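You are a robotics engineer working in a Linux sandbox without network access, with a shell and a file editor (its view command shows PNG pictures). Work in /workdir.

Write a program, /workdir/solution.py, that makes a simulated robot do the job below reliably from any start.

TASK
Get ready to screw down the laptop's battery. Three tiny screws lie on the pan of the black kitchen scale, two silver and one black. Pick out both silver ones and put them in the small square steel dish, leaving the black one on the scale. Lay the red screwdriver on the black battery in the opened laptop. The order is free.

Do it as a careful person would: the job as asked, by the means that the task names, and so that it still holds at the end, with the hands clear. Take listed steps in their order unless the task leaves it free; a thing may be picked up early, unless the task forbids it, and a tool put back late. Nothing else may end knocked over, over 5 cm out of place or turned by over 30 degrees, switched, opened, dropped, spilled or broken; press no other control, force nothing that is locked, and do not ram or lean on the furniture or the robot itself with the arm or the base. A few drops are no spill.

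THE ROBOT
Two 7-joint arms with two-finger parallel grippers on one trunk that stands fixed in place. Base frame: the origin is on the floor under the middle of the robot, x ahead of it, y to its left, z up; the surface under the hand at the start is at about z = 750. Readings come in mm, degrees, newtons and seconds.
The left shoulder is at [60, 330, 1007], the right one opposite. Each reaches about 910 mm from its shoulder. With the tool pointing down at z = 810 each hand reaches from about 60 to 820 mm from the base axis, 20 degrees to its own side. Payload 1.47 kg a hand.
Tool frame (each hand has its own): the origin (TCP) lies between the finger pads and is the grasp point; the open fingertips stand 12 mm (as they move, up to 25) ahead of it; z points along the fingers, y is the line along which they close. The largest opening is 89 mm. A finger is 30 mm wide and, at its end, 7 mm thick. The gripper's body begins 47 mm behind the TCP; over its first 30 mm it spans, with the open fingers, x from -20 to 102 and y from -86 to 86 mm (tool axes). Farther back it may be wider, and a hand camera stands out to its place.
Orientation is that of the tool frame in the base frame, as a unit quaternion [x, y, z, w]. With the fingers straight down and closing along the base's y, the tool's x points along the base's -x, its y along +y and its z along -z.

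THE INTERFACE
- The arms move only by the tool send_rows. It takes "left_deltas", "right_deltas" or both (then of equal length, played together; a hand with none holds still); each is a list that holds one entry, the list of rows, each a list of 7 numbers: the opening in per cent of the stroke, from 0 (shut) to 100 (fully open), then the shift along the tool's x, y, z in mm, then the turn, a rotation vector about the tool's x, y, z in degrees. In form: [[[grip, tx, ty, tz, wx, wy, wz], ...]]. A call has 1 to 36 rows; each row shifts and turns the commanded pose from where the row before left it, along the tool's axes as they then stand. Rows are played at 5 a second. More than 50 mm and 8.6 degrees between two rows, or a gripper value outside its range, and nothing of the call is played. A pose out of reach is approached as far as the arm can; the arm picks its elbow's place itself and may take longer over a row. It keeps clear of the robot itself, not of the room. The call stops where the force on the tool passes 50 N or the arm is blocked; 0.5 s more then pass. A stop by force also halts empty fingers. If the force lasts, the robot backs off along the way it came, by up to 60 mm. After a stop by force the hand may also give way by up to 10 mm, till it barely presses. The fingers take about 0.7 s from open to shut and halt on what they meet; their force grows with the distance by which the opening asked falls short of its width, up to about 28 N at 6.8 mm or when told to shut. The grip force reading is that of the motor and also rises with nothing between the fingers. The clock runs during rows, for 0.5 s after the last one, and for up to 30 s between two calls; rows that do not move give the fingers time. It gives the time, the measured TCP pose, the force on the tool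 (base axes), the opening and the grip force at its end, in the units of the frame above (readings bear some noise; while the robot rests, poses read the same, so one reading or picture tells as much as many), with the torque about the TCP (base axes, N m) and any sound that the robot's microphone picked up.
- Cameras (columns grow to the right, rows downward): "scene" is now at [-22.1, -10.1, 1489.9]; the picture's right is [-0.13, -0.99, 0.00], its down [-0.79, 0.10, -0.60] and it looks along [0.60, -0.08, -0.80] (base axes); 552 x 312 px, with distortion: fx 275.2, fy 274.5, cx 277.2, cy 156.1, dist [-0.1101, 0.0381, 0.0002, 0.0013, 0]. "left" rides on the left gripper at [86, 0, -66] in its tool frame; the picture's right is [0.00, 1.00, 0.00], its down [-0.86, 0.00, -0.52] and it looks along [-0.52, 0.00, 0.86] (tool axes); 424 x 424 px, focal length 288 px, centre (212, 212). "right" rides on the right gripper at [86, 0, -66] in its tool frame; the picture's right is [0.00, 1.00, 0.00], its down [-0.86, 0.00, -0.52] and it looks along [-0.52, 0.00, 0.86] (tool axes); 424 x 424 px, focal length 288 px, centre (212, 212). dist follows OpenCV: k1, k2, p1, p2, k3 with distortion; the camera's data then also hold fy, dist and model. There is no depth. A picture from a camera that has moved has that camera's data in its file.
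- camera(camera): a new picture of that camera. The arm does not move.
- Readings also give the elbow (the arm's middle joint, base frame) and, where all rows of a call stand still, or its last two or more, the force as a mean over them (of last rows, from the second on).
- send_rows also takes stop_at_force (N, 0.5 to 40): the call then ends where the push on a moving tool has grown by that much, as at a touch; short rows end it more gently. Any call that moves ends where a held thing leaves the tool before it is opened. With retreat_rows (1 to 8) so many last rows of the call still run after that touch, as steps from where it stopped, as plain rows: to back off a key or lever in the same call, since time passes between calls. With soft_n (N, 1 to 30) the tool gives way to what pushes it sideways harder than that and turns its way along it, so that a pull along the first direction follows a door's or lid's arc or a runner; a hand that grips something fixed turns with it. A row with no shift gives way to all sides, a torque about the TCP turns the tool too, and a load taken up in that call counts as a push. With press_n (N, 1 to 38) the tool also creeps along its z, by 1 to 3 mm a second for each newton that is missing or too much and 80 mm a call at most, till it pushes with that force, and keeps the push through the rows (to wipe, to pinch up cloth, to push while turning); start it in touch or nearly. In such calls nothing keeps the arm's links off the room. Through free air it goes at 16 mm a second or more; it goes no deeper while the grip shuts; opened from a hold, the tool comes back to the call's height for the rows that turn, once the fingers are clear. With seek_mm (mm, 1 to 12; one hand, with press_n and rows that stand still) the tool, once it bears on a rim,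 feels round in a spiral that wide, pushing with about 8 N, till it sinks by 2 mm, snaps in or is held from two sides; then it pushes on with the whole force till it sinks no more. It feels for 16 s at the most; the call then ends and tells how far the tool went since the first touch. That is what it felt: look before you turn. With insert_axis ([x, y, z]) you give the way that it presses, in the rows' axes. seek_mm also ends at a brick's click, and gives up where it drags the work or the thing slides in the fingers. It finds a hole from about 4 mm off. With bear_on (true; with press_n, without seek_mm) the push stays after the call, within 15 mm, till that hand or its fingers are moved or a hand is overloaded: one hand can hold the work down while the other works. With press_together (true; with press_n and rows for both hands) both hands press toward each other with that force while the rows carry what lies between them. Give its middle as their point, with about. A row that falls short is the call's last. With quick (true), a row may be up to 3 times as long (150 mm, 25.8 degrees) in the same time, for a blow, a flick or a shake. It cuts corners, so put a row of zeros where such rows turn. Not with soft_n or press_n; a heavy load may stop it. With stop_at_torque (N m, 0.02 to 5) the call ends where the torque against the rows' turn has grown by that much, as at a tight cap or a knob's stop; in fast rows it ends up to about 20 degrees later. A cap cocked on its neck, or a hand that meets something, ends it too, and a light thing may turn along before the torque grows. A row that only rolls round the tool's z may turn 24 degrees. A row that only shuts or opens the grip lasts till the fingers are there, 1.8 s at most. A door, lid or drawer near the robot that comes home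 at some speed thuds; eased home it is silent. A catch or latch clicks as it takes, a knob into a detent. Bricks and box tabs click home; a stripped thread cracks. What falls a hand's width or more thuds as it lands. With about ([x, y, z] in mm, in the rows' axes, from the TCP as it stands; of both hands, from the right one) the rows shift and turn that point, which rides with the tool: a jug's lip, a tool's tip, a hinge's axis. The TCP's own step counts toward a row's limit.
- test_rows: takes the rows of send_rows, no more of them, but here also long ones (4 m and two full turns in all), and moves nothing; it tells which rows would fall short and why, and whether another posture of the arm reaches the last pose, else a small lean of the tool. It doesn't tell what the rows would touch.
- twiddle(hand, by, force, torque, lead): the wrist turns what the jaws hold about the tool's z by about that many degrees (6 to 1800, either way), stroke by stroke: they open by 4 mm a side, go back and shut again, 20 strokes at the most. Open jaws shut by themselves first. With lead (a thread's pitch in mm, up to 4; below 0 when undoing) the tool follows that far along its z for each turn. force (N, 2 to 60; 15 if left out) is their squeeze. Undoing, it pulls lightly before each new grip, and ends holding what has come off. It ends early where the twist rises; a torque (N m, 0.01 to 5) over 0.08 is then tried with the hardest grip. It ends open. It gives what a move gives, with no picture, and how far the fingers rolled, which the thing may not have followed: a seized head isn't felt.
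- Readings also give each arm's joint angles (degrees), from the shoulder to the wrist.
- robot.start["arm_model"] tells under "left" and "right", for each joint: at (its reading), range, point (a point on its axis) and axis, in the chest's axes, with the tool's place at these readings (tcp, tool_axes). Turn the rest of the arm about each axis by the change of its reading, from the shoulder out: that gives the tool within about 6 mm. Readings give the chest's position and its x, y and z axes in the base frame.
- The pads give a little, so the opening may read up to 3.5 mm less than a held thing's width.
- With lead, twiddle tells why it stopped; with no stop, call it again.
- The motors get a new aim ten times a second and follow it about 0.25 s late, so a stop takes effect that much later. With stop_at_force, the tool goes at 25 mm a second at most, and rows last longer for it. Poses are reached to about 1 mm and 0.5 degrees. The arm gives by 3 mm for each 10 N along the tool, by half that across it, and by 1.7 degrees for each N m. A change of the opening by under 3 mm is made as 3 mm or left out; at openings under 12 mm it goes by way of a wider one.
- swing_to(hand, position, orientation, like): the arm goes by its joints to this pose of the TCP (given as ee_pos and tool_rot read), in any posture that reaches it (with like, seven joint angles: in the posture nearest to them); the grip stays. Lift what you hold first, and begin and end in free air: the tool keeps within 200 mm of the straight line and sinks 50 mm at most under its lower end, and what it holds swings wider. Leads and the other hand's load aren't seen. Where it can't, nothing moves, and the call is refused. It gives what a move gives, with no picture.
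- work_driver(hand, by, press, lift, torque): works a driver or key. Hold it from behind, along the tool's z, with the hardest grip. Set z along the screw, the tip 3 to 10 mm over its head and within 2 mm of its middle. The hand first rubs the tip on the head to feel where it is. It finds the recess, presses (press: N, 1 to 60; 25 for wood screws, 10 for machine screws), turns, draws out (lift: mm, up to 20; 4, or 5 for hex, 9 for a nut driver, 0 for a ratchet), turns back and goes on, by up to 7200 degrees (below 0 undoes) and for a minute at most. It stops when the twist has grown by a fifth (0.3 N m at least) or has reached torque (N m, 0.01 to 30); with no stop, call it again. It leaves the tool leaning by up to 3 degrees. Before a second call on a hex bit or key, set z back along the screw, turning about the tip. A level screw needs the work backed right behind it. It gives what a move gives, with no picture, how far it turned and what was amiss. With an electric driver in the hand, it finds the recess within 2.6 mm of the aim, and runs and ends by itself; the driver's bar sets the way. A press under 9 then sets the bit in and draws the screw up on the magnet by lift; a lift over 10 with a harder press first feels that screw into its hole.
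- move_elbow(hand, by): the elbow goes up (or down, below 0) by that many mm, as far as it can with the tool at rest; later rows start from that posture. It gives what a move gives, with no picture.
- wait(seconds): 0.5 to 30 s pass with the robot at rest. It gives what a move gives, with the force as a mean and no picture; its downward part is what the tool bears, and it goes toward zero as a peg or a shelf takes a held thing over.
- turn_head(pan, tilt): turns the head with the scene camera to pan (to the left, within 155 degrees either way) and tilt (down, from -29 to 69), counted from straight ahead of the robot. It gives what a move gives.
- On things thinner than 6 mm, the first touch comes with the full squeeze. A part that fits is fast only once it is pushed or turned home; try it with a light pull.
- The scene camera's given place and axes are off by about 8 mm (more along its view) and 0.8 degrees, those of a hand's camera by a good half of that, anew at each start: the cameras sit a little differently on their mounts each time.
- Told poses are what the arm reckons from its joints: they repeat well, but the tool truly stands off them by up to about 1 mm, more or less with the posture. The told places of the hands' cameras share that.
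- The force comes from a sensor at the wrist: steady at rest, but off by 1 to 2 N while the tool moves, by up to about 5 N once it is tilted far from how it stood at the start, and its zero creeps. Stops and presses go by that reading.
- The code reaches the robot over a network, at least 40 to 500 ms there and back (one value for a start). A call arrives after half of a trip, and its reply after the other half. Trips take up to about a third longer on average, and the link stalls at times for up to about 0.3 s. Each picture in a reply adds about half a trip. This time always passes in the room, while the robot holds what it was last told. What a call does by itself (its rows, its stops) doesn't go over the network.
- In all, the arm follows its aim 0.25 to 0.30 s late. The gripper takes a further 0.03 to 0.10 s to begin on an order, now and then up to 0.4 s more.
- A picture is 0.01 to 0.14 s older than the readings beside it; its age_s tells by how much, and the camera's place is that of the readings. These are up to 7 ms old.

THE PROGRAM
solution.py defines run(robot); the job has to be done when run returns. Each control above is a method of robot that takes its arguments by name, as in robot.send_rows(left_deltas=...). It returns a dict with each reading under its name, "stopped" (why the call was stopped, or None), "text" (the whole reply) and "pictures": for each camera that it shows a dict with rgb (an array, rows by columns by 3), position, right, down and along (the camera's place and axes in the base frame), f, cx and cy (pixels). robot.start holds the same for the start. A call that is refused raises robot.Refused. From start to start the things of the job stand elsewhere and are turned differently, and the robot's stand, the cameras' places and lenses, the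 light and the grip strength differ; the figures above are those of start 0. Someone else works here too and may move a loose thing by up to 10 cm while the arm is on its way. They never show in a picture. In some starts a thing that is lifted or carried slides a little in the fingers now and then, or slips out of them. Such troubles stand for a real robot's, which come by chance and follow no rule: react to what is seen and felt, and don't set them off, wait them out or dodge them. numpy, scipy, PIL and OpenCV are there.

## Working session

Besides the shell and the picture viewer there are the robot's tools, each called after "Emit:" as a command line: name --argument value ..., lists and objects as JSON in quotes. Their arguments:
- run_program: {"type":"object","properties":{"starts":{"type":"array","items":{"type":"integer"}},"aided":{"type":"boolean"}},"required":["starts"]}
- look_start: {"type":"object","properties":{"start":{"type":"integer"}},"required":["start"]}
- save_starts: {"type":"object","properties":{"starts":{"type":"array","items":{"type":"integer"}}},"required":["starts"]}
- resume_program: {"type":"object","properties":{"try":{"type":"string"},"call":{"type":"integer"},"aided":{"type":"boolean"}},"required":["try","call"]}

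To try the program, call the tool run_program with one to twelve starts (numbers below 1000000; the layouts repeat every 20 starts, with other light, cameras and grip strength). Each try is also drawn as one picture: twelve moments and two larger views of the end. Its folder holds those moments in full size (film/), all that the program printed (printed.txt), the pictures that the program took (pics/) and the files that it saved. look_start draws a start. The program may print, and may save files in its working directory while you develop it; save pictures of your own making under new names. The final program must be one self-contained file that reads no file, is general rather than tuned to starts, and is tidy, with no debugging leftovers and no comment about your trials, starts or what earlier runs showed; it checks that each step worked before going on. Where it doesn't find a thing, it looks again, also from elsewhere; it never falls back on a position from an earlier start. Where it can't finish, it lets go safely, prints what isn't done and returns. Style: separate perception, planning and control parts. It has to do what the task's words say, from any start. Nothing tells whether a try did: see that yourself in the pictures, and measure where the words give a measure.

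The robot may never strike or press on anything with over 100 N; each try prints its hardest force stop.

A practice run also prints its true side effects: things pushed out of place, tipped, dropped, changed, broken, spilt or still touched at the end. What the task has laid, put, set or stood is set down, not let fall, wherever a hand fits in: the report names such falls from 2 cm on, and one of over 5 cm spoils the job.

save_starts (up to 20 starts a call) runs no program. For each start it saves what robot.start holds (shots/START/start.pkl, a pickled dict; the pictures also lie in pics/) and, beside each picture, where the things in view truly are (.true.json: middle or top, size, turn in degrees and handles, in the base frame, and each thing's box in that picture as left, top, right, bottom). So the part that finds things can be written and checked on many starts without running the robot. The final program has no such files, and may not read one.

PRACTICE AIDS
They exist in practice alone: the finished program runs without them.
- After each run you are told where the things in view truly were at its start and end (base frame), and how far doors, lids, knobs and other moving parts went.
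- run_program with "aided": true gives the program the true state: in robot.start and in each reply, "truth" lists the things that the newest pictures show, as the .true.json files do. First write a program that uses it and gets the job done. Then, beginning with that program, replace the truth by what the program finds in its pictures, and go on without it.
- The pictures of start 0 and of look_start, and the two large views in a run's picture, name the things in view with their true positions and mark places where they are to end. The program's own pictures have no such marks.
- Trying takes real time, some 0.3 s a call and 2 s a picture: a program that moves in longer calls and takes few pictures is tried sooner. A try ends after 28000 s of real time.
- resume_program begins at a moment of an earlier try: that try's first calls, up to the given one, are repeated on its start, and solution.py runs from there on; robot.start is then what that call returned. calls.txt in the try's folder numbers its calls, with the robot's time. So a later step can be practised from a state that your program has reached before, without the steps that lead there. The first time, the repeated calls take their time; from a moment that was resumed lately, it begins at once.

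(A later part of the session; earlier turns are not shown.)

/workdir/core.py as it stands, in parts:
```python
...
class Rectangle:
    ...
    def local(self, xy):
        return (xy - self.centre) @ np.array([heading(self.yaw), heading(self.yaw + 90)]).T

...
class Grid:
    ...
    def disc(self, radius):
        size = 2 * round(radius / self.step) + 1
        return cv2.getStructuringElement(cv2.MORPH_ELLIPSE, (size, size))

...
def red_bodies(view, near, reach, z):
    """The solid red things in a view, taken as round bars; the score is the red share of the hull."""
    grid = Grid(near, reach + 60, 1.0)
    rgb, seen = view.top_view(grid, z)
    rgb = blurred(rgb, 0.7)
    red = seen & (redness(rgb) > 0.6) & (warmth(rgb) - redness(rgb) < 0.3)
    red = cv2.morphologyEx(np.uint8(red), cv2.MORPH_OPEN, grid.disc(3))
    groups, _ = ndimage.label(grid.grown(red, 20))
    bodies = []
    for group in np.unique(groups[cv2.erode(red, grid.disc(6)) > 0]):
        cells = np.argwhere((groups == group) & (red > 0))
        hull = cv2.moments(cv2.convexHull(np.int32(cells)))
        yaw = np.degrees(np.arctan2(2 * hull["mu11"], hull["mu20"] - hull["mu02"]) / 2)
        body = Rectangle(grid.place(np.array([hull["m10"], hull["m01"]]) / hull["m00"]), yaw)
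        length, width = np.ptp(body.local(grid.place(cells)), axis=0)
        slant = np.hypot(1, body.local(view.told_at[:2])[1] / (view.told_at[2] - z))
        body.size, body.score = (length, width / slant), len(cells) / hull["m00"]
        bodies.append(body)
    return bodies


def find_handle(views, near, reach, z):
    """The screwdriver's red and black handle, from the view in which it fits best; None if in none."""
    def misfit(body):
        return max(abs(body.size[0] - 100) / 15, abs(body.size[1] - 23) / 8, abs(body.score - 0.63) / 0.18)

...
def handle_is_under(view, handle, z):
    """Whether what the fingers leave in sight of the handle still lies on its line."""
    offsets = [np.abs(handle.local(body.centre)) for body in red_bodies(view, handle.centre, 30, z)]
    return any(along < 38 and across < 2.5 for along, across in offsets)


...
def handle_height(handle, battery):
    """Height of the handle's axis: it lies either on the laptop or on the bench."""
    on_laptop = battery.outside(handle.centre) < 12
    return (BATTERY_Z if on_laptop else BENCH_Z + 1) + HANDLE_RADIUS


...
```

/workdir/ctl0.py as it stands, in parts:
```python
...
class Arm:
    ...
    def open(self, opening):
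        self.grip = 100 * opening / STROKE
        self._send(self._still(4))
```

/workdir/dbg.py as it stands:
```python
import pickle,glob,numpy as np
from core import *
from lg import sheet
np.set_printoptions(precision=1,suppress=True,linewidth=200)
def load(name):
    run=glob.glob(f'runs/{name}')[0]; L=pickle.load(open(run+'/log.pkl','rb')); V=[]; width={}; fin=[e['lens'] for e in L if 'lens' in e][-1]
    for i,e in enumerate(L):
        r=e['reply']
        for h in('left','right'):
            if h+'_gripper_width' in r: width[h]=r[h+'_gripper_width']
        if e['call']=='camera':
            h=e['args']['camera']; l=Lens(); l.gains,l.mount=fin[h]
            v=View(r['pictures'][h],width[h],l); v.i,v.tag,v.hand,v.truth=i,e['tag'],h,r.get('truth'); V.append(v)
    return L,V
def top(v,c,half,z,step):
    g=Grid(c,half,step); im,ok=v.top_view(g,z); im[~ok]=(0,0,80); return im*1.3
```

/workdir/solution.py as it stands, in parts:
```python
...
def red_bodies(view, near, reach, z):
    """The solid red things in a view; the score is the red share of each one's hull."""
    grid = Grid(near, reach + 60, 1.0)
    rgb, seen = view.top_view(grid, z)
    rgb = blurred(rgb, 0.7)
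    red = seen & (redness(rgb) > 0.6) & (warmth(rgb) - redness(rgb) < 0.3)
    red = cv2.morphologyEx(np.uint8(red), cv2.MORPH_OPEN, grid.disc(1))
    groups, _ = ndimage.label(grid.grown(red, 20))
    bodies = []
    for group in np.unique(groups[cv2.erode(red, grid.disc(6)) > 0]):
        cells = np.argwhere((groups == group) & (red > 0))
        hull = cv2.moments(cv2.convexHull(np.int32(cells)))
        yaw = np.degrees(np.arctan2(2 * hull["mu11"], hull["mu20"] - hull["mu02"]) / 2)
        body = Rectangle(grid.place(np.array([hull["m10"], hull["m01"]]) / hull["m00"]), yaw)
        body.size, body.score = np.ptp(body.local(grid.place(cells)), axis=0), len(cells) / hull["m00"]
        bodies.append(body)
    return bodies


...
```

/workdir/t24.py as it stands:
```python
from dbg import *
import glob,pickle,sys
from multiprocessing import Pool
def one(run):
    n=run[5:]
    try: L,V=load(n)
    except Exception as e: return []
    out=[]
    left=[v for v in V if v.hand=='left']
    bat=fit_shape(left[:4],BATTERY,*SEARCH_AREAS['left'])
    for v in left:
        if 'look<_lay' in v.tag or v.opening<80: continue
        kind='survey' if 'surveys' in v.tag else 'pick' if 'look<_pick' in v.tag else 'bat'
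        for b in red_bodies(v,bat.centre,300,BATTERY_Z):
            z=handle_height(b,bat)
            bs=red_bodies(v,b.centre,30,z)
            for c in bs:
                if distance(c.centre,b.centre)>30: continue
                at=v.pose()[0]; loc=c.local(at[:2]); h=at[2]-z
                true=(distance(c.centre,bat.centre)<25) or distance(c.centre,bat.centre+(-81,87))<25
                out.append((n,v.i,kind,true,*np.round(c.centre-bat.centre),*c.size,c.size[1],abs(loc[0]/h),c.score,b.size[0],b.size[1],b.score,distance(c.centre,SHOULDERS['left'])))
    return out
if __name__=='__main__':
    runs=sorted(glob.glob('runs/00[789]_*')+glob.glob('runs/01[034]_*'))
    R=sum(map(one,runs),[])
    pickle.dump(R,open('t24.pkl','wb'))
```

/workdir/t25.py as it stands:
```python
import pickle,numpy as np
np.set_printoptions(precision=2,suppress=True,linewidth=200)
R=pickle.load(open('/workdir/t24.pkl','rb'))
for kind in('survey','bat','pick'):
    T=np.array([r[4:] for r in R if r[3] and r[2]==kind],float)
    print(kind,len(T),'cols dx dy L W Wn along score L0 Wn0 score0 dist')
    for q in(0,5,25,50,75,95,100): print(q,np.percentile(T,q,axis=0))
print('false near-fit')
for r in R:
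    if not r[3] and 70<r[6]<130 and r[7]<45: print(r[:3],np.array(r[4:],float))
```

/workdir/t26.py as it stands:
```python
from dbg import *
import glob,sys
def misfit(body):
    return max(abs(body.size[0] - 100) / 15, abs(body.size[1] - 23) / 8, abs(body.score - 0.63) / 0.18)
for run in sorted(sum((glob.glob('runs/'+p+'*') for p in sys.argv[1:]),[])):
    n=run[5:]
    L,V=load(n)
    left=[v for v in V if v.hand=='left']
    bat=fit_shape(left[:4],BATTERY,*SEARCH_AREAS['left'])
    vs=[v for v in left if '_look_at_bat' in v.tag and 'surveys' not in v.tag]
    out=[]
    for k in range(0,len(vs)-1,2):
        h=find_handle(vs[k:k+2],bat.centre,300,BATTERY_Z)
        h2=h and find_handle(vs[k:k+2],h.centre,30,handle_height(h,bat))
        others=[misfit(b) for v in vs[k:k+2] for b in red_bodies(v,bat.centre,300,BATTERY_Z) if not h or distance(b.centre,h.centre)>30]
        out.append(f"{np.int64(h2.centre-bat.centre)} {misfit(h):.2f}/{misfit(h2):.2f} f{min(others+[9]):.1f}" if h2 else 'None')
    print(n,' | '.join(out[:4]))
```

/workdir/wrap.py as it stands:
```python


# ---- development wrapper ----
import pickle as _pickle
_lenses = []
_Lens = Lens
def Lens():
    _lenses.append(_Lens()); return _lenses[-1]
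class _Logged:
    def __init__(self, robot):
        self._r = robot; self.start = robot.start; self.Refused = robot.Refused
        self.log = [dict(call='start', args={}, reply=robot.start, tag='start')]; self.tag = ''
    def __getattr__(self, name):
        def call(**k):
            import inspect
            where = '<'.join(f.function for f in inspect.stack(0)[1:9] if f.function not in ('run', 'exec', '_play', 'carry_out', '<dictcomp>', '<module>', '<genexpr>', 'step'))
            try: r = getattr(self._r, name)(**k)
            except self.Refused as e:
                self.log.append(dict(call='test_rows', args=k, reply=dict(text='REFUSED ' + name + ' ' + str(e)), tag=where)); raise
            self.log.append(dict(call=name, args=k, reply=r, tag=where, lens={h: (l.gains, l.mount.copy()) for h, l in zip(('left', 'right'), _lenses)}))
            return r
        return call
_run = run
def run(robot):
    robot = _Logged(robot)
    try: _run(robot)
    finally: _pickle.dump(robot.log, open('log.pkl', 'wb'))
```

View /workdir/pics/a.png

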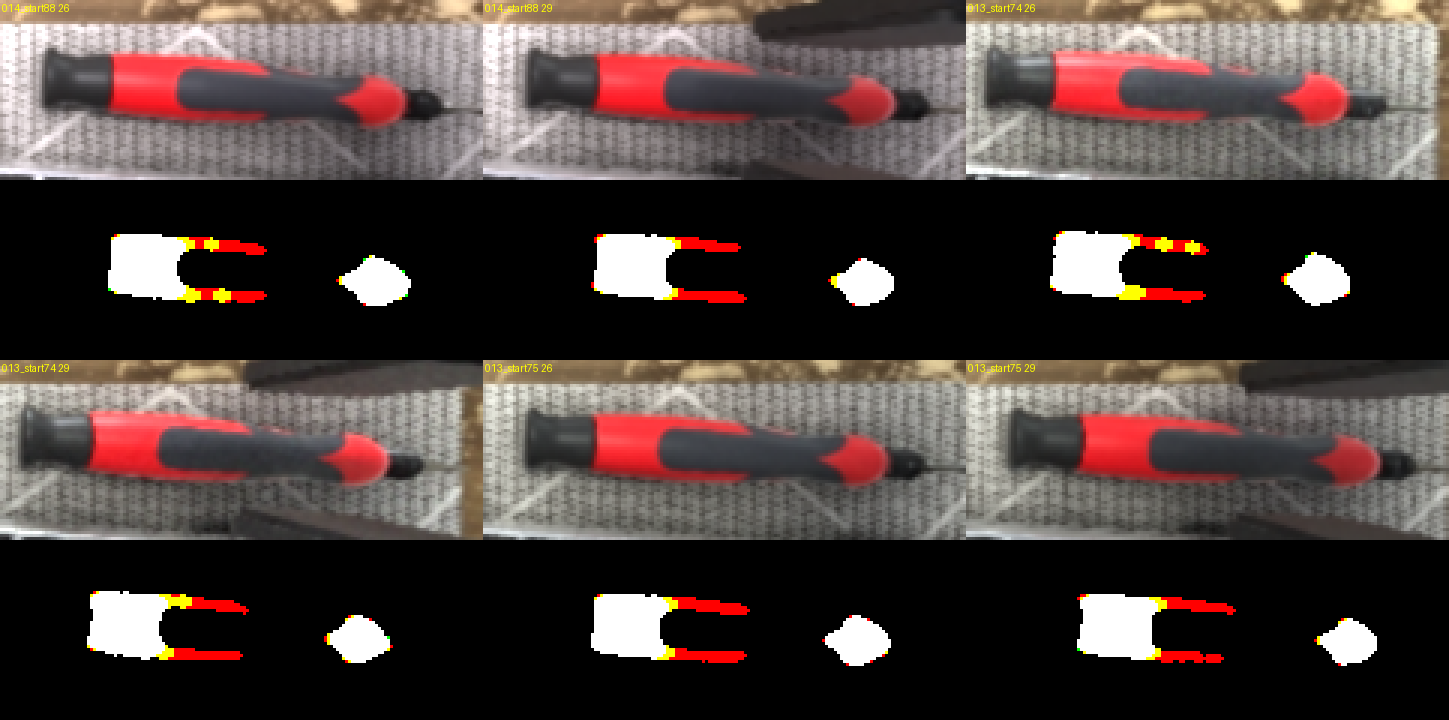

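```bash
cd /workdir && python - <<'EOF'
s=open('core.py').read()
a='''    red = cv2.morphologyEx(np.uint8(red), cv2.MORPH_OPEN, grid.disc(3))
'''
b='''    red = cv2.morphologyEx(np.uint8(red), cv2.MORPH_OPEN, grid.disc(1))
    red = np.uint8(ndimage.binary_propagation(cv2.erode(red, grid.disc(4)), mask=red))
'''
assert s.count(a)==1
open('core.py','w').write(s.replace(a,b))
EOF
python t24.py && python t25.py | cut -c1-150 | head -90
```

```text
survey 325 cols dx dy L W Wn along score L0 Wn0 score0 dist
0 [-85.    -3.    48.49  17.44  17.44   0.01   0.49  48.45  18.14   0.5  576.87]
5 [-83.     3.4   51.96  20.41  20.41   0.09   0.51  50.95  19.97   0.51 580.98]
25 [-80.    70.    99.1   20.75  20.75   0.19   0.54  97.11  20.42   0.54 609.22]
50 [-80.    87.   100.06  21.16  21.16   0.33   0.55  98.06  20.66   0.55 639.67]
75 [-80.    88.   100.88  21.51  21.51   0.39   0.59  99.13  21.06   0.58 687.25]
95 [ -6.2   89.   101.52  24.24  24.24   0.61   0.8  103.6   25.03   0.81 718.3 ]
100 [ -4.    90.   105.89  26.5   26.5    0.74   0.88 108.94  27.4    0.87 780.46]
bat 206 cols dx dy L W Wn along score L0 Wn0 score0 dist
0 [-90.    -9.    95.33  20.48  20.48   0.15   0.5   93.53  20.17   0.5  576.98]
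5 [-80.    -6.    99.62  20.83  20.83   0.19   0.53  98.09  20.49   0.53 589.01]
25 [-79.    -2.   100.31  21.55  21.55   0.28   0.55  99.15  21.25   0.55 637.73]
50 [ -9.     0.   101.18  24.47  24.47   0.48   0.56 104.23  25.45   0.56 689.79]
75 [ -6.    86.   102.17  25.3   25.3    0.55   0.61 105.57  26.27   0.61 726.49]
95 [ -4.    90.   103.35  26.04  26.04   0.76   0.7  107.21  27.17   0.7  782.68]
100 [ -2.    91.   104.58  26.68  26.68   0.82   0.74 108.71  27.49   0.73 788.26]
pick 61 cols dx dy L W Wn along score L0 Wn0 score0 dist
0 [-82.    81.    98.9   20.87  20.87   0.49   0.51  95.03  20.16   0.51 576.59]
5 [-81.    82.    98.96  20.9   20.9    0.51   0.52  95.86  20.23   0.52 577.14]
25 [-81.    86.    99.1   21.15  21.15   0.52   0.52  96.03  20.41   0.52 594.57]
50 [-80.    89.    99.91  21.3   21.3    0.53   0.53  96.12  20.56   0.53 626.87]
75 [-79.    89.   100.04  21.54  21.54   0.54   0.53  96.94  20.75   0.53 638.21]
95 [-77.    90.   100.9   21.69  21.69   0.56   0.54  97.05  20.95   0.54 686.35]
100 [-75.    91.   101.04  21.76  21.76   0.58   0.55  97.18  21.09   0.55 691.67]
false near-fit
('008_start49', 68, 'survey') [ -8.    28.    77.6   19.94  19.94   0.32   0.61  79.76  20.67   0.61 759.86]
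('010_start61', 54, 'pick') [-92.    60.   104.24  20.76  20.76   0.55   0.56 101.08  19.9    0.55 635.8 ]
('010_start62', 22, 'bat') [238.    73.   129.33  30.39  30.39   1.71   0.41 121.42  29.47   0.41 997.8 ]
('010_start62', 49, 'bat') [-10.    31.   100.71  25.89  25.89   0.08   0.56 104.83  27.21   0.55 767.03]
('010_start62', 52, 'bat') [-11.    32.   102.35  25.89  25.89   0.31   0.57 106.27  26.62   0.56 766.43]
('010_start62', 52, 'bat') [234.    72.   115.95  31.32  31.32   1.71   0.42 114.08  30.67   0.42 994.63]
('010_start62', 1264, 'bat') [-11.    31.   101.04  25.97  25.97   0.08   0.57 104.62  26.77   0.57 766.97]
('010_start62', 1267, 'bat') [-11.    32.   101.94  25.83  25.83   0.31   0.57 106.48  26.87   0.57 766.49]
('010_start62', 1267, 'bat') [235.    75.   114.15  28.03  28.03   1.7    0.42 112.89  27.39   0.43 994.45]
('010_start62', 1279, 'bat') [-10.    31.   100.72  25.59  25.59   0.08   0.56 104.6   26.61   0.56 767.07]
('010_start62', 1282, 'bat') [-11.    31.   101.95  26.33  26.33   0.31   0.57 105.85  27.21   0.57 766.49]
('010_start63', 45, 'bat') [-38.    47.   100.03  25.82  25.82   0.39   0.68 105.02  25.81   0.7  628.1 ]
('010_start63', 48, 'bat') [-38.    48.   102.03  25.76  25.76   0.68   0.69 107.    25.7    0.7  627.89]
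('010_start63', 1252, 'bat') [-37.    46.   101.06  24.93  24.93   0.4    0.7  105.05  25.8    0.71 628.66]
('010_start63', 1255, 'bat') [-38.    47.   103.13  25.19  25.19   0.68   0.71 107.1   26.01   0.71 627.9 ]
('010_start70', 22, 'bat') [ 237.     74.    128.67   31.1    31.1     1.67    0.39  126.47   30.38    0.39 1000.08]
('013_start72', 45, 'bat') [-45.    53.    98.33  23.55  23.55   0.39   0.68 102.4   24.44   0.67 635.39]
('013_start72', 48, 'bat') [-44.    55.    97.59  23.83  23.83   0.68   0.68 101.54  24.59   0.69 635.37]
('013_start72', 52, 'pick') [-45.    54.    96.95  23.32  23.32   0.51   0.58 102.94  24.88   0.58 634.88]
('013_start73', 46, 'bat') [-45.    48.    97.94  22.91  22.91   0.41   0.51 100.96  23.6    0.52 683.75]
('013_start73', 49, 'bat') [-45.    49.    97.05  22.92  22.92   0.64   0.51 101.03  23.87   0.51 683.52]
('013_start73', 541, 'bat') [-45.    48.    97.9   23.    23.     0.41   0.51 101.95  23.91   0.51 683.91]
('013_start73', 544, 'bat') [-45.    49.    97.9   22.73  22.73   0.64   0.51 101.    23.45   0.52 683.69]
('013_start73', 544, 'bat') [190.    22.    79.07  14.09  14.09   0.69   0.81  78.09  14.04   0.79 917.02]
('013_start73', 544, 'bat') [ 330.     73.     73.98   18.53   18.53    1.65    0.62   72.13   18.07    0.61 1041.66]
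('013_start73', 548, 'pick') [-46.    48.    96.9   22.17  22.17   0.54   0.52 103.9   23.59   0.52 683.02]
('013_start74', 46, 'bat') [-44.    38.    99.65  25.6   25.6    0.3    0.68 103.55  26.17   0.68 685.01]
('013_start74', 49, 'bat') [-44.    39.   102.49  25.58  25.58   0.53   0.68 106.47  26.44   0.69 685.3 ]
('013_start74', 53, 'pick') [-44.    39.    97.22  22.47  22.47   0.51   0.55 103.66  24.06   0.54 685.31]
('013_start75', 22, 'bat') [191.    20.    83.01  13.32  13.32   0.64   0.82  81.96  12.89   0.83 904.34]
('013_start75', 22, 'bat') [296.    79.   129.55  21.43  21.43   1.49   0.46  66.48  18.28   0.62 997.5 ]
('013_start75', 47, 'bat') [-121.     65.     98.98   21.83   21.83    0.46    0.73   96.97   21.19    0.73  590.28]
('013_start75', 50, 'bat') [-122.     66.    100.9    21.24   21.24    0.69    0.75   98.82   20.9     0.74  589.65]
('013_start75', 54, 'pick') [-121.     65.     99.01   21.43   21.43    0.54    0.71   95.87   21.21    0.71  590.05]
('013_start75', 79, 'bat') [191.    20.    82.93  12.84  12.84   0.64   0.83  81.01  12.39   0.85 904.61]
('013_start76', 45, 'bat') [-122.     63.     99.14   21.33   21.33    0.38    0.56   97.08   21.13    0.55  559.03]
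('013_start76', 48, 'bat') [-121.     64.    100.15   20.96   20.96    0.67    0.6    98.17   20.9     0.58  558.86]
('013_start76', 52, 'pick') [-122.     63.     99.1    21.03   21.03    0.51    0.57   96.09   20.94    0.57  559.1 ]
('013_start77', 46, 'bat') [-43.    46.    98.16  23.06  23.06   0.48   0.67 101.54  23.96   0.67 684.77]
('013_start77', 49, 'bat') [-42.    47.    97.5   22.9   22.9    0.69   0.66 101.63  23.83   0.66 684.83]
('013_start77', 53, 'pick') [-43.    46.    97.02  22.54  22.54   0.5    0.53 103.82  24.01   0.53 684.59]
('013_start79', 45, 'bat') [-133.     55.     99.77   21.44   21.44    0.38    0.56   96.91   21.28    0.55  595.96]
('013_start79', 48, 'bat') [-133.     56.     99.82   21.54   21.54    0.6     0.57   98.72   21.29    0.56  595.61]
('013_start79', 52, 'pick') [-133.     56.     98.77   21.07   21.07    0.53    0.57   95.5    20.54    0.58  595.45]
('014_start86', 52, 'bat') [195.    28.    71.25  13.5   13.5    0.65   0.91  70.26  13.43   0.91 911.02]
('014_start86', 52, 'bat') [ 315.     84.    103.15   15.8    15.8     1.5     0.59  100.01   15.03    0.59 1020.41]
('014_start89', 22, 'bat') [230.    73.   110.29  28.95  28.95   1.6    0.42 108.43  27.81   0.42 983.22]
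('014_start89', 53, 'bat') [230.    73.   113.65  31.15  31.15   1.61   0.41 110.49  30.77   0.41 983.4 ]
('014_start89', 67, 'bat') [231.    72.   114.95  32.02  32.02   1.62   0.4  112.72  31.61   0.4  984.99]
('014_start89', 187, 'bat') [247.    85.    76.41  14.2   14.2    1.58   0.83  74.41  14.1    0.82 998.89]
('014_start89', 201, 'bat') [229.    74.   109.    25.05  25.05   1.6    0.42 107.7   25.13   0.42 982.53]
('014_start89', 216, 'bat') [231.    72.   113.1   32.18  32.18   1.6    0.39 110.83  31.4    0.39 984.8 ]
```

```bash
cd /workdir && python - <<'EOF'
s=open('core.py').read()
def rep(a,b):
    global s
    assert s.count(a)==1,(s.count(a),a)
    s=s.replace(a,b)
rep('''        slant = np.hypot(1, body.local(view.told_at[:2])[1] / (view.told_at[2] - z))
        body.size, body.score = (length, width / slant), len(cells) / hull["m00"]
        bodies.append(body)
''','''        slope = body.local(view.told_at[:2]) / (view.told_at[2] - z)
        body.size, body.score = (length, width / np.hypot(1, slope[1])), len(cells) / hull["m00"]
        if np.hypot(*slope) < 1.3:
            bodies.append(body)
''')
rep('''    """The solid red things in a view, taken as round bars; the score is the red share of the hull."""''',
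'''    """Solid red things seen from well above, measured as round bars; the score is their red share."""''')
rep('''max(abs(body.size[0] - 100) / 15, abs(body.size[1] - 23) / 8, abs(body.score - 0.63) / 0.18)''','''max(abs(body.size[0] - 101) / 14, abs(body.size[1] - 23) / 7, abs(body.score - 0.63) / 0.2)''')
open('core.py','w').write(s)
s=open('t26.py').read()
s=s.replace('''max(abs(body.size[0] - 100) / 15, abs(body.size[1] - 23) / 8, abs(body.score - 0.63) / 0.18)''','''max(abs(body.size[0] - 101) / 14, abs(body.size[1] - 23) / 7, abs(body.score - 0.63) / 0.2)''')
s=s.replace("    print(n,","""    pk=[v for v in left if 'look<_pick' in v.tag]
    und=[]
    for a,b in zip(pk,pk[1:]):
        if a.opening>80 and b.opening<40:
            h=find_handle([a],b.told_at[:2],150,761.5); z=h and handle_height(h,bat); h=h and find_handle([a],h.centre,30,z)
            und.append(h and (handle_is_under(b,h,z),[np.round(h.local(c.centre),1).tolist() for c in red_bodies(b,h.centre,30,z)]))
    print(n,und,""")
open('t26.py','w').write(s)
EOF
python t26.py 010 013 014
```

```text
010_start61 [(True, [[0.2, 0.2]]), (True, [[-0.7, 0.1]])] [-80  86] 0.31/0.30 f9.0 | [-89  65] 0.22/0.16 f9.0 | [-7 -3] 0.41/0.38 f9.0 | [-6 -4] 0.44/0.37 f9.0
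010_start62 [(True, [[0.5, 0.5]])] [-79  87] 0.31/0.27 f9.0 | [-10  31] 0.52/0.41 f9.0 | [-10  31] 0.54/0.41 f9.0 | [-10  31] 0.52/0.37 f9.0
010_start63 [(True, [[-0.1, 0.0]])] [-78  89] 0.42/0.42 f9.0 | [-37  47] 0.40/0.39 f9.0 | [-37  46] 0.40/0.35 f9.0
010_start65 [(True, [[0.1, 0.3]]), (True, [[0.8, -0.2]])] [-80  85] 0.29/0.29 f9.0 | [-76  81] 0.28/0.33 f9.0 | [-7 -5] 0.49/0.38 f9.0 | [-6 -4] 0.51/0.39 f9.0
010_start67 [(True, [[0.4, -0.2]])] [-80  88] 0.36/0.39 f9.0 | [-21   6] 0.39/0.29 f9.0 | [-21   5] 0.45/0.36 f9.0
010_start68 [(True, [[0.2, -0.1]]), (True, [[0.6, 0.4]])] [-79  88] 0.42/0.42 f9.0 | [-74  85] 0.41/0.40 f9.0 | [-8 -2] 0.36/0.23 f9.0 | [-8 -2] 0.31/0.19 f9.0
010_start69 [(True, [[0.6, 0.5]]), (True, [[0.2, -0.0]])] [-79  88] 0.28/0.28 f9.0 | [-76  83] 0.30/0.31 f9.0 | [-4  0] 0.50/0.33 f9.0 | [-4  0] 0.51/0.37 f9.0
010_start70 [(True, [[0.6, -0.2]]), (True, [[-0.1, 0.5]])] [-79  88] 0.37/0.31 f9.0 | [-75  84] 0.33/0.35 f9.0 | [-2  0] 0.32/0.18 f9.0 | [-2  0] 0.32/0.19 f9.0
013_start72 [(True, [[0.9, 0.3]]), (True, [[-0.2, 0.1]])] [-80  89] 0.25/0.22 f9.0 | [-44  53] 0.21/0.23 f9.0 | [-5 -3] 0.62/0.50 f9.0 | [-5 -2] 0.58/0.47 f9.0
013_start73 [(True, [[0.3, 0.2]]), (True, [[-0.1, -0.1]])] [-79  89] 0.50/0.50 f9.0 | [-45  49] 0.56/0.58 f9.0 | [-45  48] 0.56/0.56 f9.0 | [-7 -1] 0.43/0.41 f9.0
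013_start74 [(True, [[0.8, 0.1]]), (True, [[-1.0, 0.2]])] [-80  81] 0.41/0.39 f9.0 | [-44  37] 0.45/0.37 f9.0 | [-4 -6] 0.35/0.34 f9.0 | [-5 -5] 0.37/0.34 f9.0
013_start75 [(True, [[0.0, 0.1]]), (True, [[0.4, 0.7]])] [-79  88] 0.47/0.45 f9.0 | [-121   64] 0.52/0.50 f9.0 | [-6  0] 0.26/0.13 f9.0 | [-6  0] 0.28/0.12 f9.0
013_start76 [(True, [[0.5, -0.2]]), (True, [[-1.1, 0.1]])] [-78  89] 0.46/0.50 f9.0 | [-121   64] 0.30/0.29 f9.0 | [-6 -1] 0.39/0.37 f9.0 | [-6  0] 0.41/0.36 f9.0
013_start77 [(True, [[0.9, 0.1]]), (True, [[-0.0, -0.1]])] [-79  90] 0.36/0.33 f9.0 | [-42  46] 0.15/0.20 f9.0 | [-14  -1] 0.41/0.23 f9.0 | [-14  -1] 0.43/0.31 f9.0
013_start78 [(True, [[-0.1, 0.3]]), (True, [[0.5, -0.2]])] [-79  89] 0.38/0.38 f9.0 | [-76  83] 0.35/0.38 f9.0 | [-2  0] 0.46/0.28 f9.0 | [-3  0] 0.45/0.34 f9.0
013_start79 [(True, [[0.1, -0.1]]), (True, [[-0.0, 0.3]])] [-80  82] 0.40/0.38 f9.0 | [-133   56] 0.36/0.29 f9.0 | [-7 -7] 0.33/0.31 f9.0 | [-6 -7] 0.36/0.30 f9.0
014_start80 [(True, [[0.9, 0.2]])] [-79  85] 0.37/0.41 f9.0 | [-8 -8] 0.40/0.26 f9.0 | [-7 -8] 0.29/0.25 f9.0
014_start81 [(True, [[0.5, 0.4]])] [-79  89] 0.40/0.39 f9.0 | [-6 -2] 0.44/0.32 f9.0 | [-6 -1] 0.47/0.27 f9.0
014_start82 [(True, [[-0.3, -0.0]])] [-79  84] 0.36/0.38 f9.0 | [-5 -5] 0.40/0.28 f9.0 | [-5 -5] 0.42/0.24 f9.0
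014_start83 [(True, [[0.6, -0.3]])] [-80  86] 0.30/0.31 f9.0 | [-8 -2] 0.45/0.39 f9.0 | [-8 -2] 0.51/0.38 f9.0
014_start84 [(True, [[1.0, -0.1]])] [-79  89] 0.46/0.47 f9.0 | [-7 -2] 0.38/0.40 f9.0 | [-7 -2] 0.39/0.36 f9.0
014_start85 [(True, [[0.1, 0.1]])] [-80  88] 0.39/0.39 f9.0 | [-6  3] 0.47/0.33 f9.0 | [-6  4] 0.47/0.28 f9.0
014_start86 [(True, [[0.4, 0.5]])] [-79  89] 0.48/0.47 f9.0 | [-4  0] 0.48/0.45 f9.0 | [-4  0] 0.46/0.45 f9.0
014_start87 [(True, [[-0.7, 0.2]])] [-79  88] 0.48/0.48 f9.0 | [-8 -2] 0.35/0.20 f9.0 | [-8 -2] 0.46/0.48 f9.0
014_start88 [(True, [[-0.3, 0.2]])] [-79  88] 0.46/0.42 f9.0 | [-5 -2] 0.36/0.37 f9.0 | [-5 -2] 0.39/0.26 f9.0
014_start89 [(True, [[0.3, -0.1]])] [-79  89] 0.12/0.10 f9.0 | [-4  0] 0.59/0.43 f9.0 | [-3  0] 0.60/0.47 f9.0 | [-4  0] 0.57/0.43 f9.0
```

```bash
cd /workdir && cat core.py wrap.py > solution.py && python -c "import solution"
```

```text
(no output)
```

Emit:
run_program --starts '[1090,2091,3092,4093,5094,6095,7096,8097,9098,10099]'

```text
start 1090: the program ran to its end; ended at 236 s after 172 calls; force stops 0; side effects: none; picture: runs/015_start1090/film.png
truly, at the start (base frame, mm): steel screw dish middle [494.0, -241.0, 765.0], turned -2.0 degrees; red precision screwdriver middle [725.0, 174.0, 762.0], turned -94.0 degrees; fitted laptop battery middle [805.0, 69.0, 764.0], turned -94.0 degrees; kitchen scale tare button middle [444.0, -55.0, 769.0], slid to -0.0 (shut 0.0, open 2.0); kitchen scale middle [530.0, 0.0, 759.0], turned -90.0 degrees
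truly, at the end (base frame, mm): steel screw dish middle [494.0, -241.0, 765.0], turned -2.0 degrees; red precision screwdriver middle [798.0, 83.0, 777.0], turned -94.0 degrees; fitted laptop battery middle [805.0, 69.0, 764.0], turned -94.0 degrees; screw box lid middle [765.0, 495.0, 855.0], turned to 125.6 degrees (shut 0.0, open 185.0)
truly, parts that move: kitchen scale tare button slides from 0 (shut) to 2 (open) mm: -0 at the start, -0 to -0 on the way, -0 at the end; red screwdriver's swivel cap turns from 0 (shut) to 360 (open) degrees: -0 at the start, -0.4 to -0 on the way, -0.4 at the end; laptop screen turns from 0 (shut) to 130 (open) degrees: -0 at the start, -0 to -0 on the way, -0 at the end; right laptop fan turns from 0 (shut) to 360 (open) degrees: 0 at the start, 0 to 0 on the way, -0 at the end; left laptop fan turns from 0 (shut) to 360 (open) degrees: 0 at the start, 0 to 0 on the way, -0 at the end; screw box lid turns from 0 (shut) to 185 (open) degrees: 125.6 at the start, 125.6 to 125.6 on the way, 125.6 at the end; top tower drawer slides from 0 (shut) to 105 (open) mm: 0 at the start, 0 to 0 on the way, 0 at the end; fourth tower drawer slides from 0 (shut) to 105 (open) mm: 0 at the start, 0 to 0 on the way, 0 at the end
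Done: lay the red screwdriver on the battery
Done: put both silver screws in the dish

start 2091: the program ran to its end; ended at 282 s after 189 calls; force stops 0; side effects: none; picture: runs/015_start2091/film.png
truly, at the start (base frame, mm): steel screw dish middle [387.0, -224.0, 765.0], turned -174.0 degrees; red precision screwdriver middle [675.0, 224.0, 762.0], turned -94.0 degrees; fitted laptop battery middle [755.0, 119.0, 764.0], turned -94.0 degrees; kitchen scale tare button middle [394.0, -5.0, 769.0], slid to -0.0 (shut 0.0, open 2.0); kitchen scale middle [480.0, 50.0, 759.0], turned -90.0 degrees; red screwdriver's swivel cap middle [670.0, 149.0, 762.0], turned to -0.0 degrees (shut 0.0, open 360.0); laptop bottom cover middle [709.0, -357.0, 752.0], turned -95.0 degrees
truly, at the end (base frame, mm): steel screw dish middle [387.0, -224.0, 765.0], turned -174.0 degrees; red precision screwdriver middle [751.0, 139.0, 777.0], turned -94.0 degrees; fitted laptop battery middle [755.0, 119.0, 764.0], turned -94.0 degrees; kitchen scale middle [480.0, 50.0, 759.0], turned -90.0 degrees; screw box lid middle [715.0, 545.0, 855.0], turned to 125.6 degrees (shut 0.0, open 185.0); laptop bottom cover middle [709.0, -357.0, 752.0], turned -95.0 degrees
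truly, parts that move: kitchen scale tare button slides from 0 (shut) to 2 (open) mm: -0 at the start, -0 to -0 on the way, -0 at the end; red screwdriver's swivel cap turns from 0 (shut) to 360 (open) degrees: -0 at the start, -0 to -0 on the way, -0 at the end; laptop screen turns from 0 (shut) to 130 (open) degrees: -0 at the start, -0 to -0 on the way, -0 at the end; right laptop fan turns from 0 (shut) to 360 (open) degrees: 0 at the start, 0 to 0 on the way, -0 at the end; orange screwdriver's swivel cap turns from 0 (shut) to 360 (open) degrees: 0 at the start, 0 to 0 on the way, 0 at the end; left laptop fan turns from 0 (shut) to 360 (open) degrees: 0 at the start, 0 to 0 on the way, -0 at the end; top tower drawer slides from 0 (shut) to 105 (open) mm: 0 at the start, 0 to 0 on the way, 0 at the end; fourth tower drawer slides from 0 (shut) to 105 (open) mm: 0 at the start, 0 to 0 on the way, 0 at the end
Done: lay the red screwdriver on the battery
Done: put both silver screws in the dish

start 3092: the program ran to its end; ended at 225 s after 173 calls; force stops 0; side effects: none; picture: runs/015_start3092/film.png
truly, at the start (base frame, mm): steel screw dish middle [532.0, -187.0, 765.0], turned 26.0 degrees; red precision screwdriver middle [625.0, 174.0, 762.0], turned -94.0 degrees; fitted laptop battery middle [705.0, 69.0, 764.0], turned -94.0 degrees; kitchen scale middle [430.0, 0.0, 759.0], turned -90.0 degrees; kitchen scale tare button middle [344.0, -55.0, 769.0], slid to -0.0 (shut 0.0, open 2.0); red screwdriver's swivel cap middle [620.0, 99.0, 762.0], turned to -0.0 degrees (shut 0.0, open 360.0); compartment screw box middle [701.0, 351.0, 767.0], turned -76.0 degrees; laptop screen middle [758.0, 79.0, 754.0], turned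 to -0.0 degrees (shut 0.0, open 130.0); opened laptop middle [758.0, 79.0, 762.0], turned -94.0 degrees; large hinge plate middle [676.0, 403.0, 754.0], turned -73.0 degrees; screw box lid middle [665.0, 495.0, 855.0], turned to 125.6 degrees (shut 0.0, open 185.0); port board middle [672.0, 420.0, 755.0], turned 25.0 degrees; woven work mat middle [757.0, 23.0, 751.0], turned -90.0 degrees
truly, at the end (base frame, mm): steel screw dish middle [532.0, -187.0, 765.0], turned 26.0 degrees; red precision screwdriver middle [699.0, 84.0, 777.0], turned -94.0 degrees; fitted laptop battery middle [705.0, 69.0, 764.0], turned -94.0 degrees; screw box lid middle [665.0, 495.0, 855.0], turned to 125.6 degrees (shut 0.0, open 185.0); kitchen scale tare button middle [344.0, -55.0, 769.0], slid to -0.0 (shut 0.0, open 2.0); laptop bottom cover middle [659.0, -407.0, 752.0], turned -95.0 degrees; large hinge plate middle [676.0, 403.0, 754.0], turned -73.0 degrees; port board middle [672.0, 420.0, 755.0], turned 25.0 degrees; compartment screw box middle [701.0, 351.0, 767.0], turned -76.0 degrees; kitchen scale middle [430.0, 0.0, 759.0], turned -90.0 degrees
truly, parts that move: kitchen scale tare button slides from 0 (shut) to 2 (open) mm: -0 at the start, -0 to -0 on the way, -0 at the end; red screwdriver's swivel cap turns from 0 (shut) to 360 (open) degrees: -0 at the start, -0 to -0 on the way, -0 at the end; laptop screen turns from 0 (shut) to 130 (open) degrees: -0 at the start, -0 to -0 on the way, -0 at the end; screw box lid turns from 0 (shut) to 185 (open) degrees: 125.6 at the start, 125.6 to 125.6 on the way, 125.6 at the end; right laptop fan turns from 0 (shut) to 360 (open) degrees: 0 at the start, 0 to 0 on the way, -0 at the end; left laptop fan turns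 from 0 (shut) to 360 (open) degrees: 0 at the start, 0 to 0 on the way, -0 at the end; fourth tower drawer slides from 0 (shut) to 105 (open) mm: 0 at the start, 0 to 0 on the way, 0 at the end; orange screwdriver's swivel cap turns from 0 (shut) to 360 (open) degrees: 0 at the start, 0 to 0 on the way, 0 at the end
Done: lay the red screwdriver on the battery
Done: put both silver screws in the dish

start 4093: the program ran to its end; ended at 292 s after 170 calls; force stops 0; side effects: none; picture: runs/015_start4093/film.png
truly, at the start (base frame, mm): steel screw dish middle [439.0, -353.0, 765.0], turned 79.0 degrees; red precision screwdriver middle [675.0, 174.0, 762.0], turned -94.0 degrees; fitted laptop battery middle [755.0, 69.0, 764.0], turned -94.0 degrees; kitchen scale tare button middle [394.0, -55.0, 769.0], slid to -0.0 (shut 0.0, open 2.0); kitchen scale middle [480.0, 0.0, 759.0], turned -90.0 degrees; red screwdriver's swivel cap middle [670.0, 99.0, 762.0], turned to -0.0 degrees (shut 0.0, open 360.0)
truly, at the end (base frame, mm): steel screw dish middle [439.0, -353.0, 765.0], turned 79.0 degrees; red precision screwdriver middle [748.0, 82.0, 777.0], turned -94.0 degrees; fitted laptop battery middle [755.0, 69.0, 764.0], turned -94.0 degrees; kitchen scale tare button middle [394.0, -55.0, 769.0], slid to -0.0 (shut 0.0, open 2.0); screw box lid middle [715.0, 495.0, 855.0], turned to 125.6 degrees (shut 0.0, open 185.0); laptop bottom cover middle [709.0, -407.0, 752.0], turned -95.0 degrees; kitchen scale middle [480.0, 0.0, 759.0], turned -90.0 degrees
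truly, parts that move: kitchen scale tare button slides from 0 (shut) to 2 (open) mm: -0 at the start, -0 to -0 on the way, -0 at the end; red screwdriver's swivel cap turns from 0 (shut) to 360 (open) degrees: -0 at the start, -0 to -0 on the way, -0 at the end; laptop screen turns from 0 (shut) to 130 (open) degrees: -0 at the start, -0 to -0 on the way, -0 at the end; right laptop fan turns from 0 (shut) to 360 (open) degrees: 0 at the start, 0 to 0 on the way, 0 at the end; left laptop fan turns from 0 (shut) to 360 (open) degrees: 0 at the start, 0 to 0 on the way, 0 at the end; orange screwdriver's swivel cap turns from 0 (shut) to 360 (open) degrees: 0 at the start, 0 to 0 on the way, -0 at the end; fourth tower drawer slides from 0 (shut) to 105 (open) mm: 0 at the start, 0 to 0 on the way, 0 at the end; screw box lid turns from 0 (shut) to 185 (open) degrees: 125.6 at the start, 125.6 to 125.6 on the way, 125.6 at the end
Done: lay the red screwdriver on the battery
Done: put both silver screws in the dish

start 5094: the program ran to its end; ended at 235 s after 174 calls; force stops 0; side effects: none; picture: runs/015_start5094/film.png
truly, at the start (base frame, mm): steel screw dish middle [371.0, -157.0, 765.0], turned 171.0 degrees; red precision screwdriver middle [675.0, 174.0, 762.0], turned -94.0 degrees; fitted laptop battery middle [755.0, 69.0, 764.0], turned -94.0 degrees; kitchen scale middle [480.0, 0.0, 759.0], turned -90.0 degrees; kitchen scale tare button middle [394.0, -55.0, 769.0], slid to -0.0 (shut 0.0, open 2.0); red screwdriver's swivel cap middle [670.0, 99.0, 762.0], turned to -0.0 degrees (shut 0.0, open 360.0); compartment screw box middle [751.0, 351.0, 767.0], turned -76.0 degrees
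truly, at the end (base frame, mm): steel screw dish middle [371.0, -157.0, 765.0], turned 171.0 degrees; red precision screwdriver middle [749.0, 83.0, 777.0], turned -94.0 degrees; fitted laptop battery middle [755.0, 69.0, 764.0], turned -94.0 degrees; kitchen scale tare button middle [394.0, -55.0, 769.0], slid to -0.0 (shut 0.0, open 2.0); screw box lid middle [715.0, 495.0, 855.0], turned to 125.6 degrees (shut 0.0, open 185.0); laptop bottom cover middle [709.0, -407.0, 752.0], turned -95.0 degrees; kitchen scale middle [480.0, 0.0, 759.0], turned -90.0 degrees
truly, parts that move: kitchen scale tare button slides from 0 (shut) to 2 (open) mm: -0 at the start, -0 to -0 on the way, -0 at the end; red screwdriver's swivel cap turns from 0 (shut) to 360 (open) degrees: -0 at the start, -0 to -0 on the way, -0 at the end; laptop screen turns from 0 (shut) to 130 (open) degrees: -0 at the start, -0 to -0 on the way, -0 at the end; right laptop fan turns from 0 (shut) to 360 (open) degrees: 0 at the start, 0 to 0 on the way, 0 at the end; left laptop fan turns from 0 (shut) to 360 (open) degrees: 0 at the start, 0 to 0 on the way, 0 at the end; top tower drawer slides from 0 (shut) to 105 (open) mm: 0 at the start, 0 to 0 on the way, 0 at the end; fourth tower drawer slides from 0 (shut) to 105 (open) mm: 0 at the start, 0 to 0 on the way, 0 at the end; screw box lid turns from 0 (shut) to 185 (open) degrees: 125.6 at the start, 125.6 to 125.6 on the way, 125.6 at the end
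Done: lay the red screwdriver on the battery
Done: put both silver screws in the dish

start 6095: the program ran to its end; ended at 249 s after 171 calls; force stops 0; side effects: none; picture: runs/015_start6095/film.png
truly, at the start (base frame, mm): steel screw dish middle [537.0, -279.0, 765.0], turned 14.0 degrees; red precision screwdriver middle [675.0, 224.0, 762.0], turned -94.0 degrees; fitted laptop battery middle [755.0, 119.0, 764.0], turned -94.0 degrees; kitchen scale middle [480.0, 50.0, 759.0], turned -90.0 degrees; kitchen scale tare button middle [394.0, -5.0, 769.0], slid to -0.0 (shut 0.0, open 2.0); red screwdriver's swivel cap middle [670.0, 149.0, 762.0], turned to -0.0 degrees (shut 0.0, open 360.0)
truly, at the end (base frame, mm): steel screw dish middle [537.0, -279.0, 765.0], turned 14.0 degrees; red precision screwdriver middle [746.0, 138.0, 777.0], turned -95.0 degrees; fitted laptop battery middle [755.0, 119.0, 764.0], turned -94.0 degrees; kitchen scale middle [480.0, 50.0, 759.0], turned -90.0 degrees; screw box lid middle [715.0, 545.0, 855.0], turned to 125.6 degrees (shut 0.0, open 185.0); laptop bottom cover middle [709.0, -357.0, 752.0], turned -95.0 degrees
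truly, parts that move: kitchen scale tare button slides from 0 (shut) to 2 (open) mm: -0 at the start, -0 to -0 on the way, -0 at the end; red screwdriver's swivel cap turns from 0 (shut) to 360 (open) degrees: -0 at the start, -0 to -0 on the way, -0 at the end; laptop screen turns from 0 (shut) to 130 (open) degrees: -0 at the start, -0 to -0 on the way, -0 at the end; right laptop fan turns from 0 (shut) to 360 (open) degrees: 0 at the start, 0 to 0 on the way, -0 at the end; orange screwdriver's swivel cap turns from 0 (shut) to 360 (open) degrees: 0 at the start, 0 to 0 on the way, 0 at the end; left laptop fan turns from 0 (shut) to 360 (open) degrees: 0 at the start, 0 to 0 on the way, -0 at the end; middle tower drawer slides from 0 (shut) to 105 (open) mm: 0 at the start, 0 to 0 on the way, 0 at the end; second tower drawer slides from 0 (shut) to 105 (open) mm: 0 at the start, 0 to 0 on the way, 0 at the end
Done: lay the red screwdriver on the battery
Done: put both silver screws in the dish

start 7096: the program ran to its end; ended at 235 s after 174 calls; force stops 0; side effects: none; picture: runs/015_start7096/film.png
truly, at the start (base frame, mm): steel screw dish middle [372.0, -338.0, 765.0], turned -167.0 degrees; red precision screwdriver middle [625.0, 174.0, 762.0], turned -94.0 degrees; fitted laptop battery middle [705.0, 69.0, 764.0], turned -94.0 degrees; kitchen scale middle [430.0, 0.0, 759.0], turned -90.0 degrees; red screwdriver's swivel cap middle [620.0, 99.0, 762.0], turned to -0.0 degrees (shut 0.0, open 360.0); kitchen scale tare button middle [344.0, -55.0, 769.0], slid to -0.0 (shut 0.0, open 2.0); compartment screw box middle [701.0, 351.0, 767.0], turned -76.0 degrees; laptop screen middle [758.0, 79.0, 754.0],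 turned to -0.0 degrees (shut 0.0, open 130.0); opened laptop middle [758.0, 79.0, 762.0], turned -94.0 degrees; woven work mat middle [757.0, 23.0, 751.0], turned -90.0 degrees; large hinge plate middle [676.0, 403.0, 754.0], turned -73.0 degrees
truly, at the end (base frame, mm): steel screw dish middle [372.0, -338.0, 765.0], turned -167.0 degrees; red precision screwdriver middle [698.0, 85.0, 777.0], turned -94.0 degrees; fitted laptop battery middle [705.0, 69.0, 764.0], turned -94.0 degrees; screw box lid middle [665.0, 495.0, 855.0], turned to 125.6 degrees (shut 0.0, open 185.0); kitchen scale tare button middle [344.0, -55.0, 769.0], slid to -0.0 (shut 0.0, open 2.0); laptop bottom cover middle [659.0, -407.0, 752.0], turned -95.0 degrees; compartment screw box middle [701.0, 351.0, 767.0], turned -76.0 degrees; kitchen scale middle [430.0, 0.0, 759.0], turned -90.0 degrees
truly, parts that move: red screwdriver's swivel cap turns from 0 (shut) to 360 (open) degrees: -0 at the start, -0 to -0 on the way, -0 at the end; kitchen scale tare button slides from 0 (shut) to 2 (open) mm: -0 at the start, -0 to -0 on the way, -0 at the end; laptop screen turns from 0 (shut) to 130 (open) degrees: -0 at the start, -0 to -0 on the way, -0 at the end; right laptop fan turns from 0 (shut) to 360 (open) degrees: 0 at the start, 0 to 0 on the way, -0 at the end; left laptop fan turns from 0 (shut) to 360 (open) degrees: 0 at the start, 0 to 0 on the way, -0 at the end; fourth tower drawer slides from 0 (shut) to 105 (open) mm: 0 at the start, 0 to 0 on the way, 0 at the end; orange screwdriver's swivel cap turns from 0 (shut) to 360 (open) degrees: 0 at the start, 0 to 0 on the way, -0 at the end; middle tower drawer slides from 0 (shut) to 105 (open) mm: 0 at the start, 0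 to 0 on the way, 0 at the end
Done: lay the red screwdriver on the battery
Done: put both silver screws in the dish

start 8097: the program ran to its end; ended at 240 s after 171 calls; force stops 0; side effects: none; picture: runs/015_start8097/film.png
truly, at the start (base frame, mm): steel screw dish middle [524.0, -409.0, 765.0], turned -166.0 degrees; red precision screwdriver middle [675.0, 174.0, 762.0], turned -94.0 degrees; fitted laptop battery middle [755.0, 69.0, 764.0], turned -94.0 degrees; kitchen scale tare button middle [394.0, -55.0, 769.0], slid to -0.0 (shut 0.0, open 2.0); kitchen scale middle [480.0, 0.0, 759.0], turned -90.0 degrees; red screwdriver's swivel cap middle [670.0, 99.0, 762.0], turned to -0.0 degrees (shut 0.0, open 360.0)
truly, at the end (base frame, mm): steel screw dish middle [524.0, -409.0, 765.0], turned -166.0 degrees; red precision screwdriver middle [747.0, 84.0, 777.0], turned -94.0 degrees; fitted laptop battery middle [755.0, 69.0, 764.0], turned -94.0 degrees; screw box lid middle [715.0, 495.0, 855.0], turned to 125.6 degrees (shut 0.0, open 185.0); laptop bottom cover middle [709.0, -407.0, 752.0], turned -95.0 degrees; kitchen scale middle [480.0, 0.0, 759.0], turned -90.0 degrees
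truly, parts that move: kitchen scale tare button slides from 0 (shut) to 2 (open) mm: -0 at the start, -0 to -0 on the way, -0 at the end; red screwdriver's swivel cap turns from 0 (shut) to 360 (open) degrees: -0 at the start, -0 to -0 on the way, -0 at the end; laptop screen turns from 0 (shut) to 130 (open) degrees: -0 at the start, -0 to -0 on the way, -0 at the end; right laptop fan turns from 0 (shut) to 360 (open) degrees: 0 at the start, 0 to 0 on the way, -0 at the end; left laptop fan turns from 0 (shut) to 360 (open) degrees: 0 at the start, 0 to 0 on the way, -0 at the end; top tower drawer slides from 0 (shut) to 105 (open) mm: 0 at the start, 0 to 0 on the way, 0 at the end; fourth tower drawer slides from 0 (shut) to 105 (open) mm: 0 at the start, 0 to 0 on the way, 0 at the end; screw box lid turns from 0 (shut) to 185 (open) degrees: 125.6 at the start, 125.6 to 125.6 on the way, 125.6 at the end
Done: lay the red screwdriver on the battery
Done: put both silver screws in the dish

start 9098: the program ran to its end; ended at 236 s after 173 calls; force stops 0; side effects: none; picture: runs/015_start9098/film.png
truly, at the start (base frame, mm): steel screw dish middle [553.0, -276.0, 765.0], turned -77.0 degrees; red precision screwdriver middle [725.0, 174.0, 762.0], turned -94.0 degrees; fitted laptop battery middle [805.0, 69.0, 764.0], turned -94.0 degrees; kitchen scale tare button middle [444.0, -55.0, 769.0], slid to -0.0 (shut 0.0, open 2.0); kitchen scale middle [530.0, 0.0, 759.0], turned -90.0 degrees; red screwdriver's swivel cap middle [720.0, 99.0, 762.0], turned to -0.0 degrees (shut 0.0, open 360.0)
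truly, at the end (base frame, mm): steel screw dish middle [553.0, -276.0, 765.0], turned -77.0 degrees; red precision screwdriver middle [801.0, 84.0, 777.0], turned -94.0 degrees; fitted laptop battery middle [805.0, 69.0, 764.0], turned -94.0 degrees; screw box lid middle [765.0, 495.0, 855.0], turned to 125.6 degrees (shut 0.0, open 185.0); odd black screw middle [508.0, 0.0, 771.0], turned -90.0 degrees
truly, parts that move: kitchen scale tare button slides from 0 (shut) to 2 (open) mm: -0 at the start, -0 to -0 on the way, -0 at the end; red screwdriver's swivel cap turns from 0 (shut) to 360 (open) degrees: -0 at the start, -0 to -0 on the way, -0 at the end; laptop screen turns from 0 (shut) to 130 (open) degrees: -0 at the start, -0 to -0 on the way, -0 at the end; right laptop fan turns from 0 (shut) to 360 (open) degrees: 0 at the start, 0 to 0 on the way, -0 at the end; left laptop fan turns from 0 (shut) to 360 (open) degrees: 0 at the start, 0 to 0 on the way, -0 at the end; screw box lid turns from 0 (shut) to 185 (open) degrees: 125.6 at the start, 125.6 to 125.6 on the way, 125.6 at the end; orange screwdriver's swivel cap turns from 0 (shut) to 360 (open) degrees: 0 at the start, 0 to 0 on the way, 0 at the end; middle tower drawer slides from 0 (shut) to 105 (open) mm: 0 at the start, 0 to 0 on the way, 0 at the end
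Done: lay the red screwdriver on the battery
Done: put both silver screws in the dish

start 10099: the program ran to its end; ended at 226 s after 173 calls; force stops 0; side effects: none; picture: runs/015_start10099/film.png
truly, at the start (base frame, mm): steel screw dish middle [403.0, -202.0, 765.0], turned 135.0 degrees; red precision screwdriver middle [675.0, 174.0, 762.0], turned -94.0 degrees; fitted laptop battery middle [755.0, 69.0, 764.0], turned -94.0 degrees; kitchen scale middle [480.0, 0.0, 759.0], turned -90.0 degrees; kitchen scale tare button middle [394.0, -55.0, 769.0], slid to -0.0 (shut 0.0, open 2.0); red screwdriver's swivel cap middle [670.0, 99.0, 762.0], turned to -0.0 degrees (shut 0.0, open 360.0); compartment screw box middle [751.0, 351.0, 767.0], turned -76.0 degrees
truly, at the end (base frame, mm): steel screw dish middle [403.0, -202.0, 765.0], turned 135.0 degrees; red precision screwdriver middle [749.0, 83.0, 777.0], turned -94.0 degrees; fitted laptop battery middle [755.0, 69.0, 764.0], turned -94.0 degrees; screw box lid middle [715.0, 495.0, 855.0], turned to 125.6 degrees (shut 0.0, open 185.0); laptop bottom cover middle [709.0, -407.0, 752.0], turned -95.0 degrees; kitchen scale middle [480.0, 0.0, 759.0], turned -90.0 degrees
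truly, parts that move: kitchen scale tare button slides from 0 (shut) to 2 (open) mm: -0 at the start, -0 to -0 on the way, -0 at the end; red screwdriver's swivel cap turns from 0 (shut) to 360 (open) degrees: -0 at the start, -0 to -0 on the way, 0 at the end; laptop screen turns from 0 (shut) to 130 (open) degrees: -0 at the start, -0 to -0 on the way, -0 at the end; right laptop fan turns from 0 (shut) to 360 (open) degrees: 0 at the start, 0 to 0 on the way, 0 at the end; left laptop fan turns from 0 (shut) to 360 (open) degrees: 0 at the start, 0 to 0 on the way, 0 at the end; top tower drawer slides from 0 (shut) to 105 (open) mm: 0 at the start, 0 to 0 on the way, 0 at the end; fourth tower drawer slides from 0 (shut) to 105 (open) mm: 0 at the start, 0 to 0 on the way, 0 at the end; middle tower drawer slides from 0 (shut) to 105 (open) mm: 0 at the start, 0 to 0 on the way, 0 at the end
Done: lay the red screwdriver on the battery
Done: put both silver screws in the dish
```

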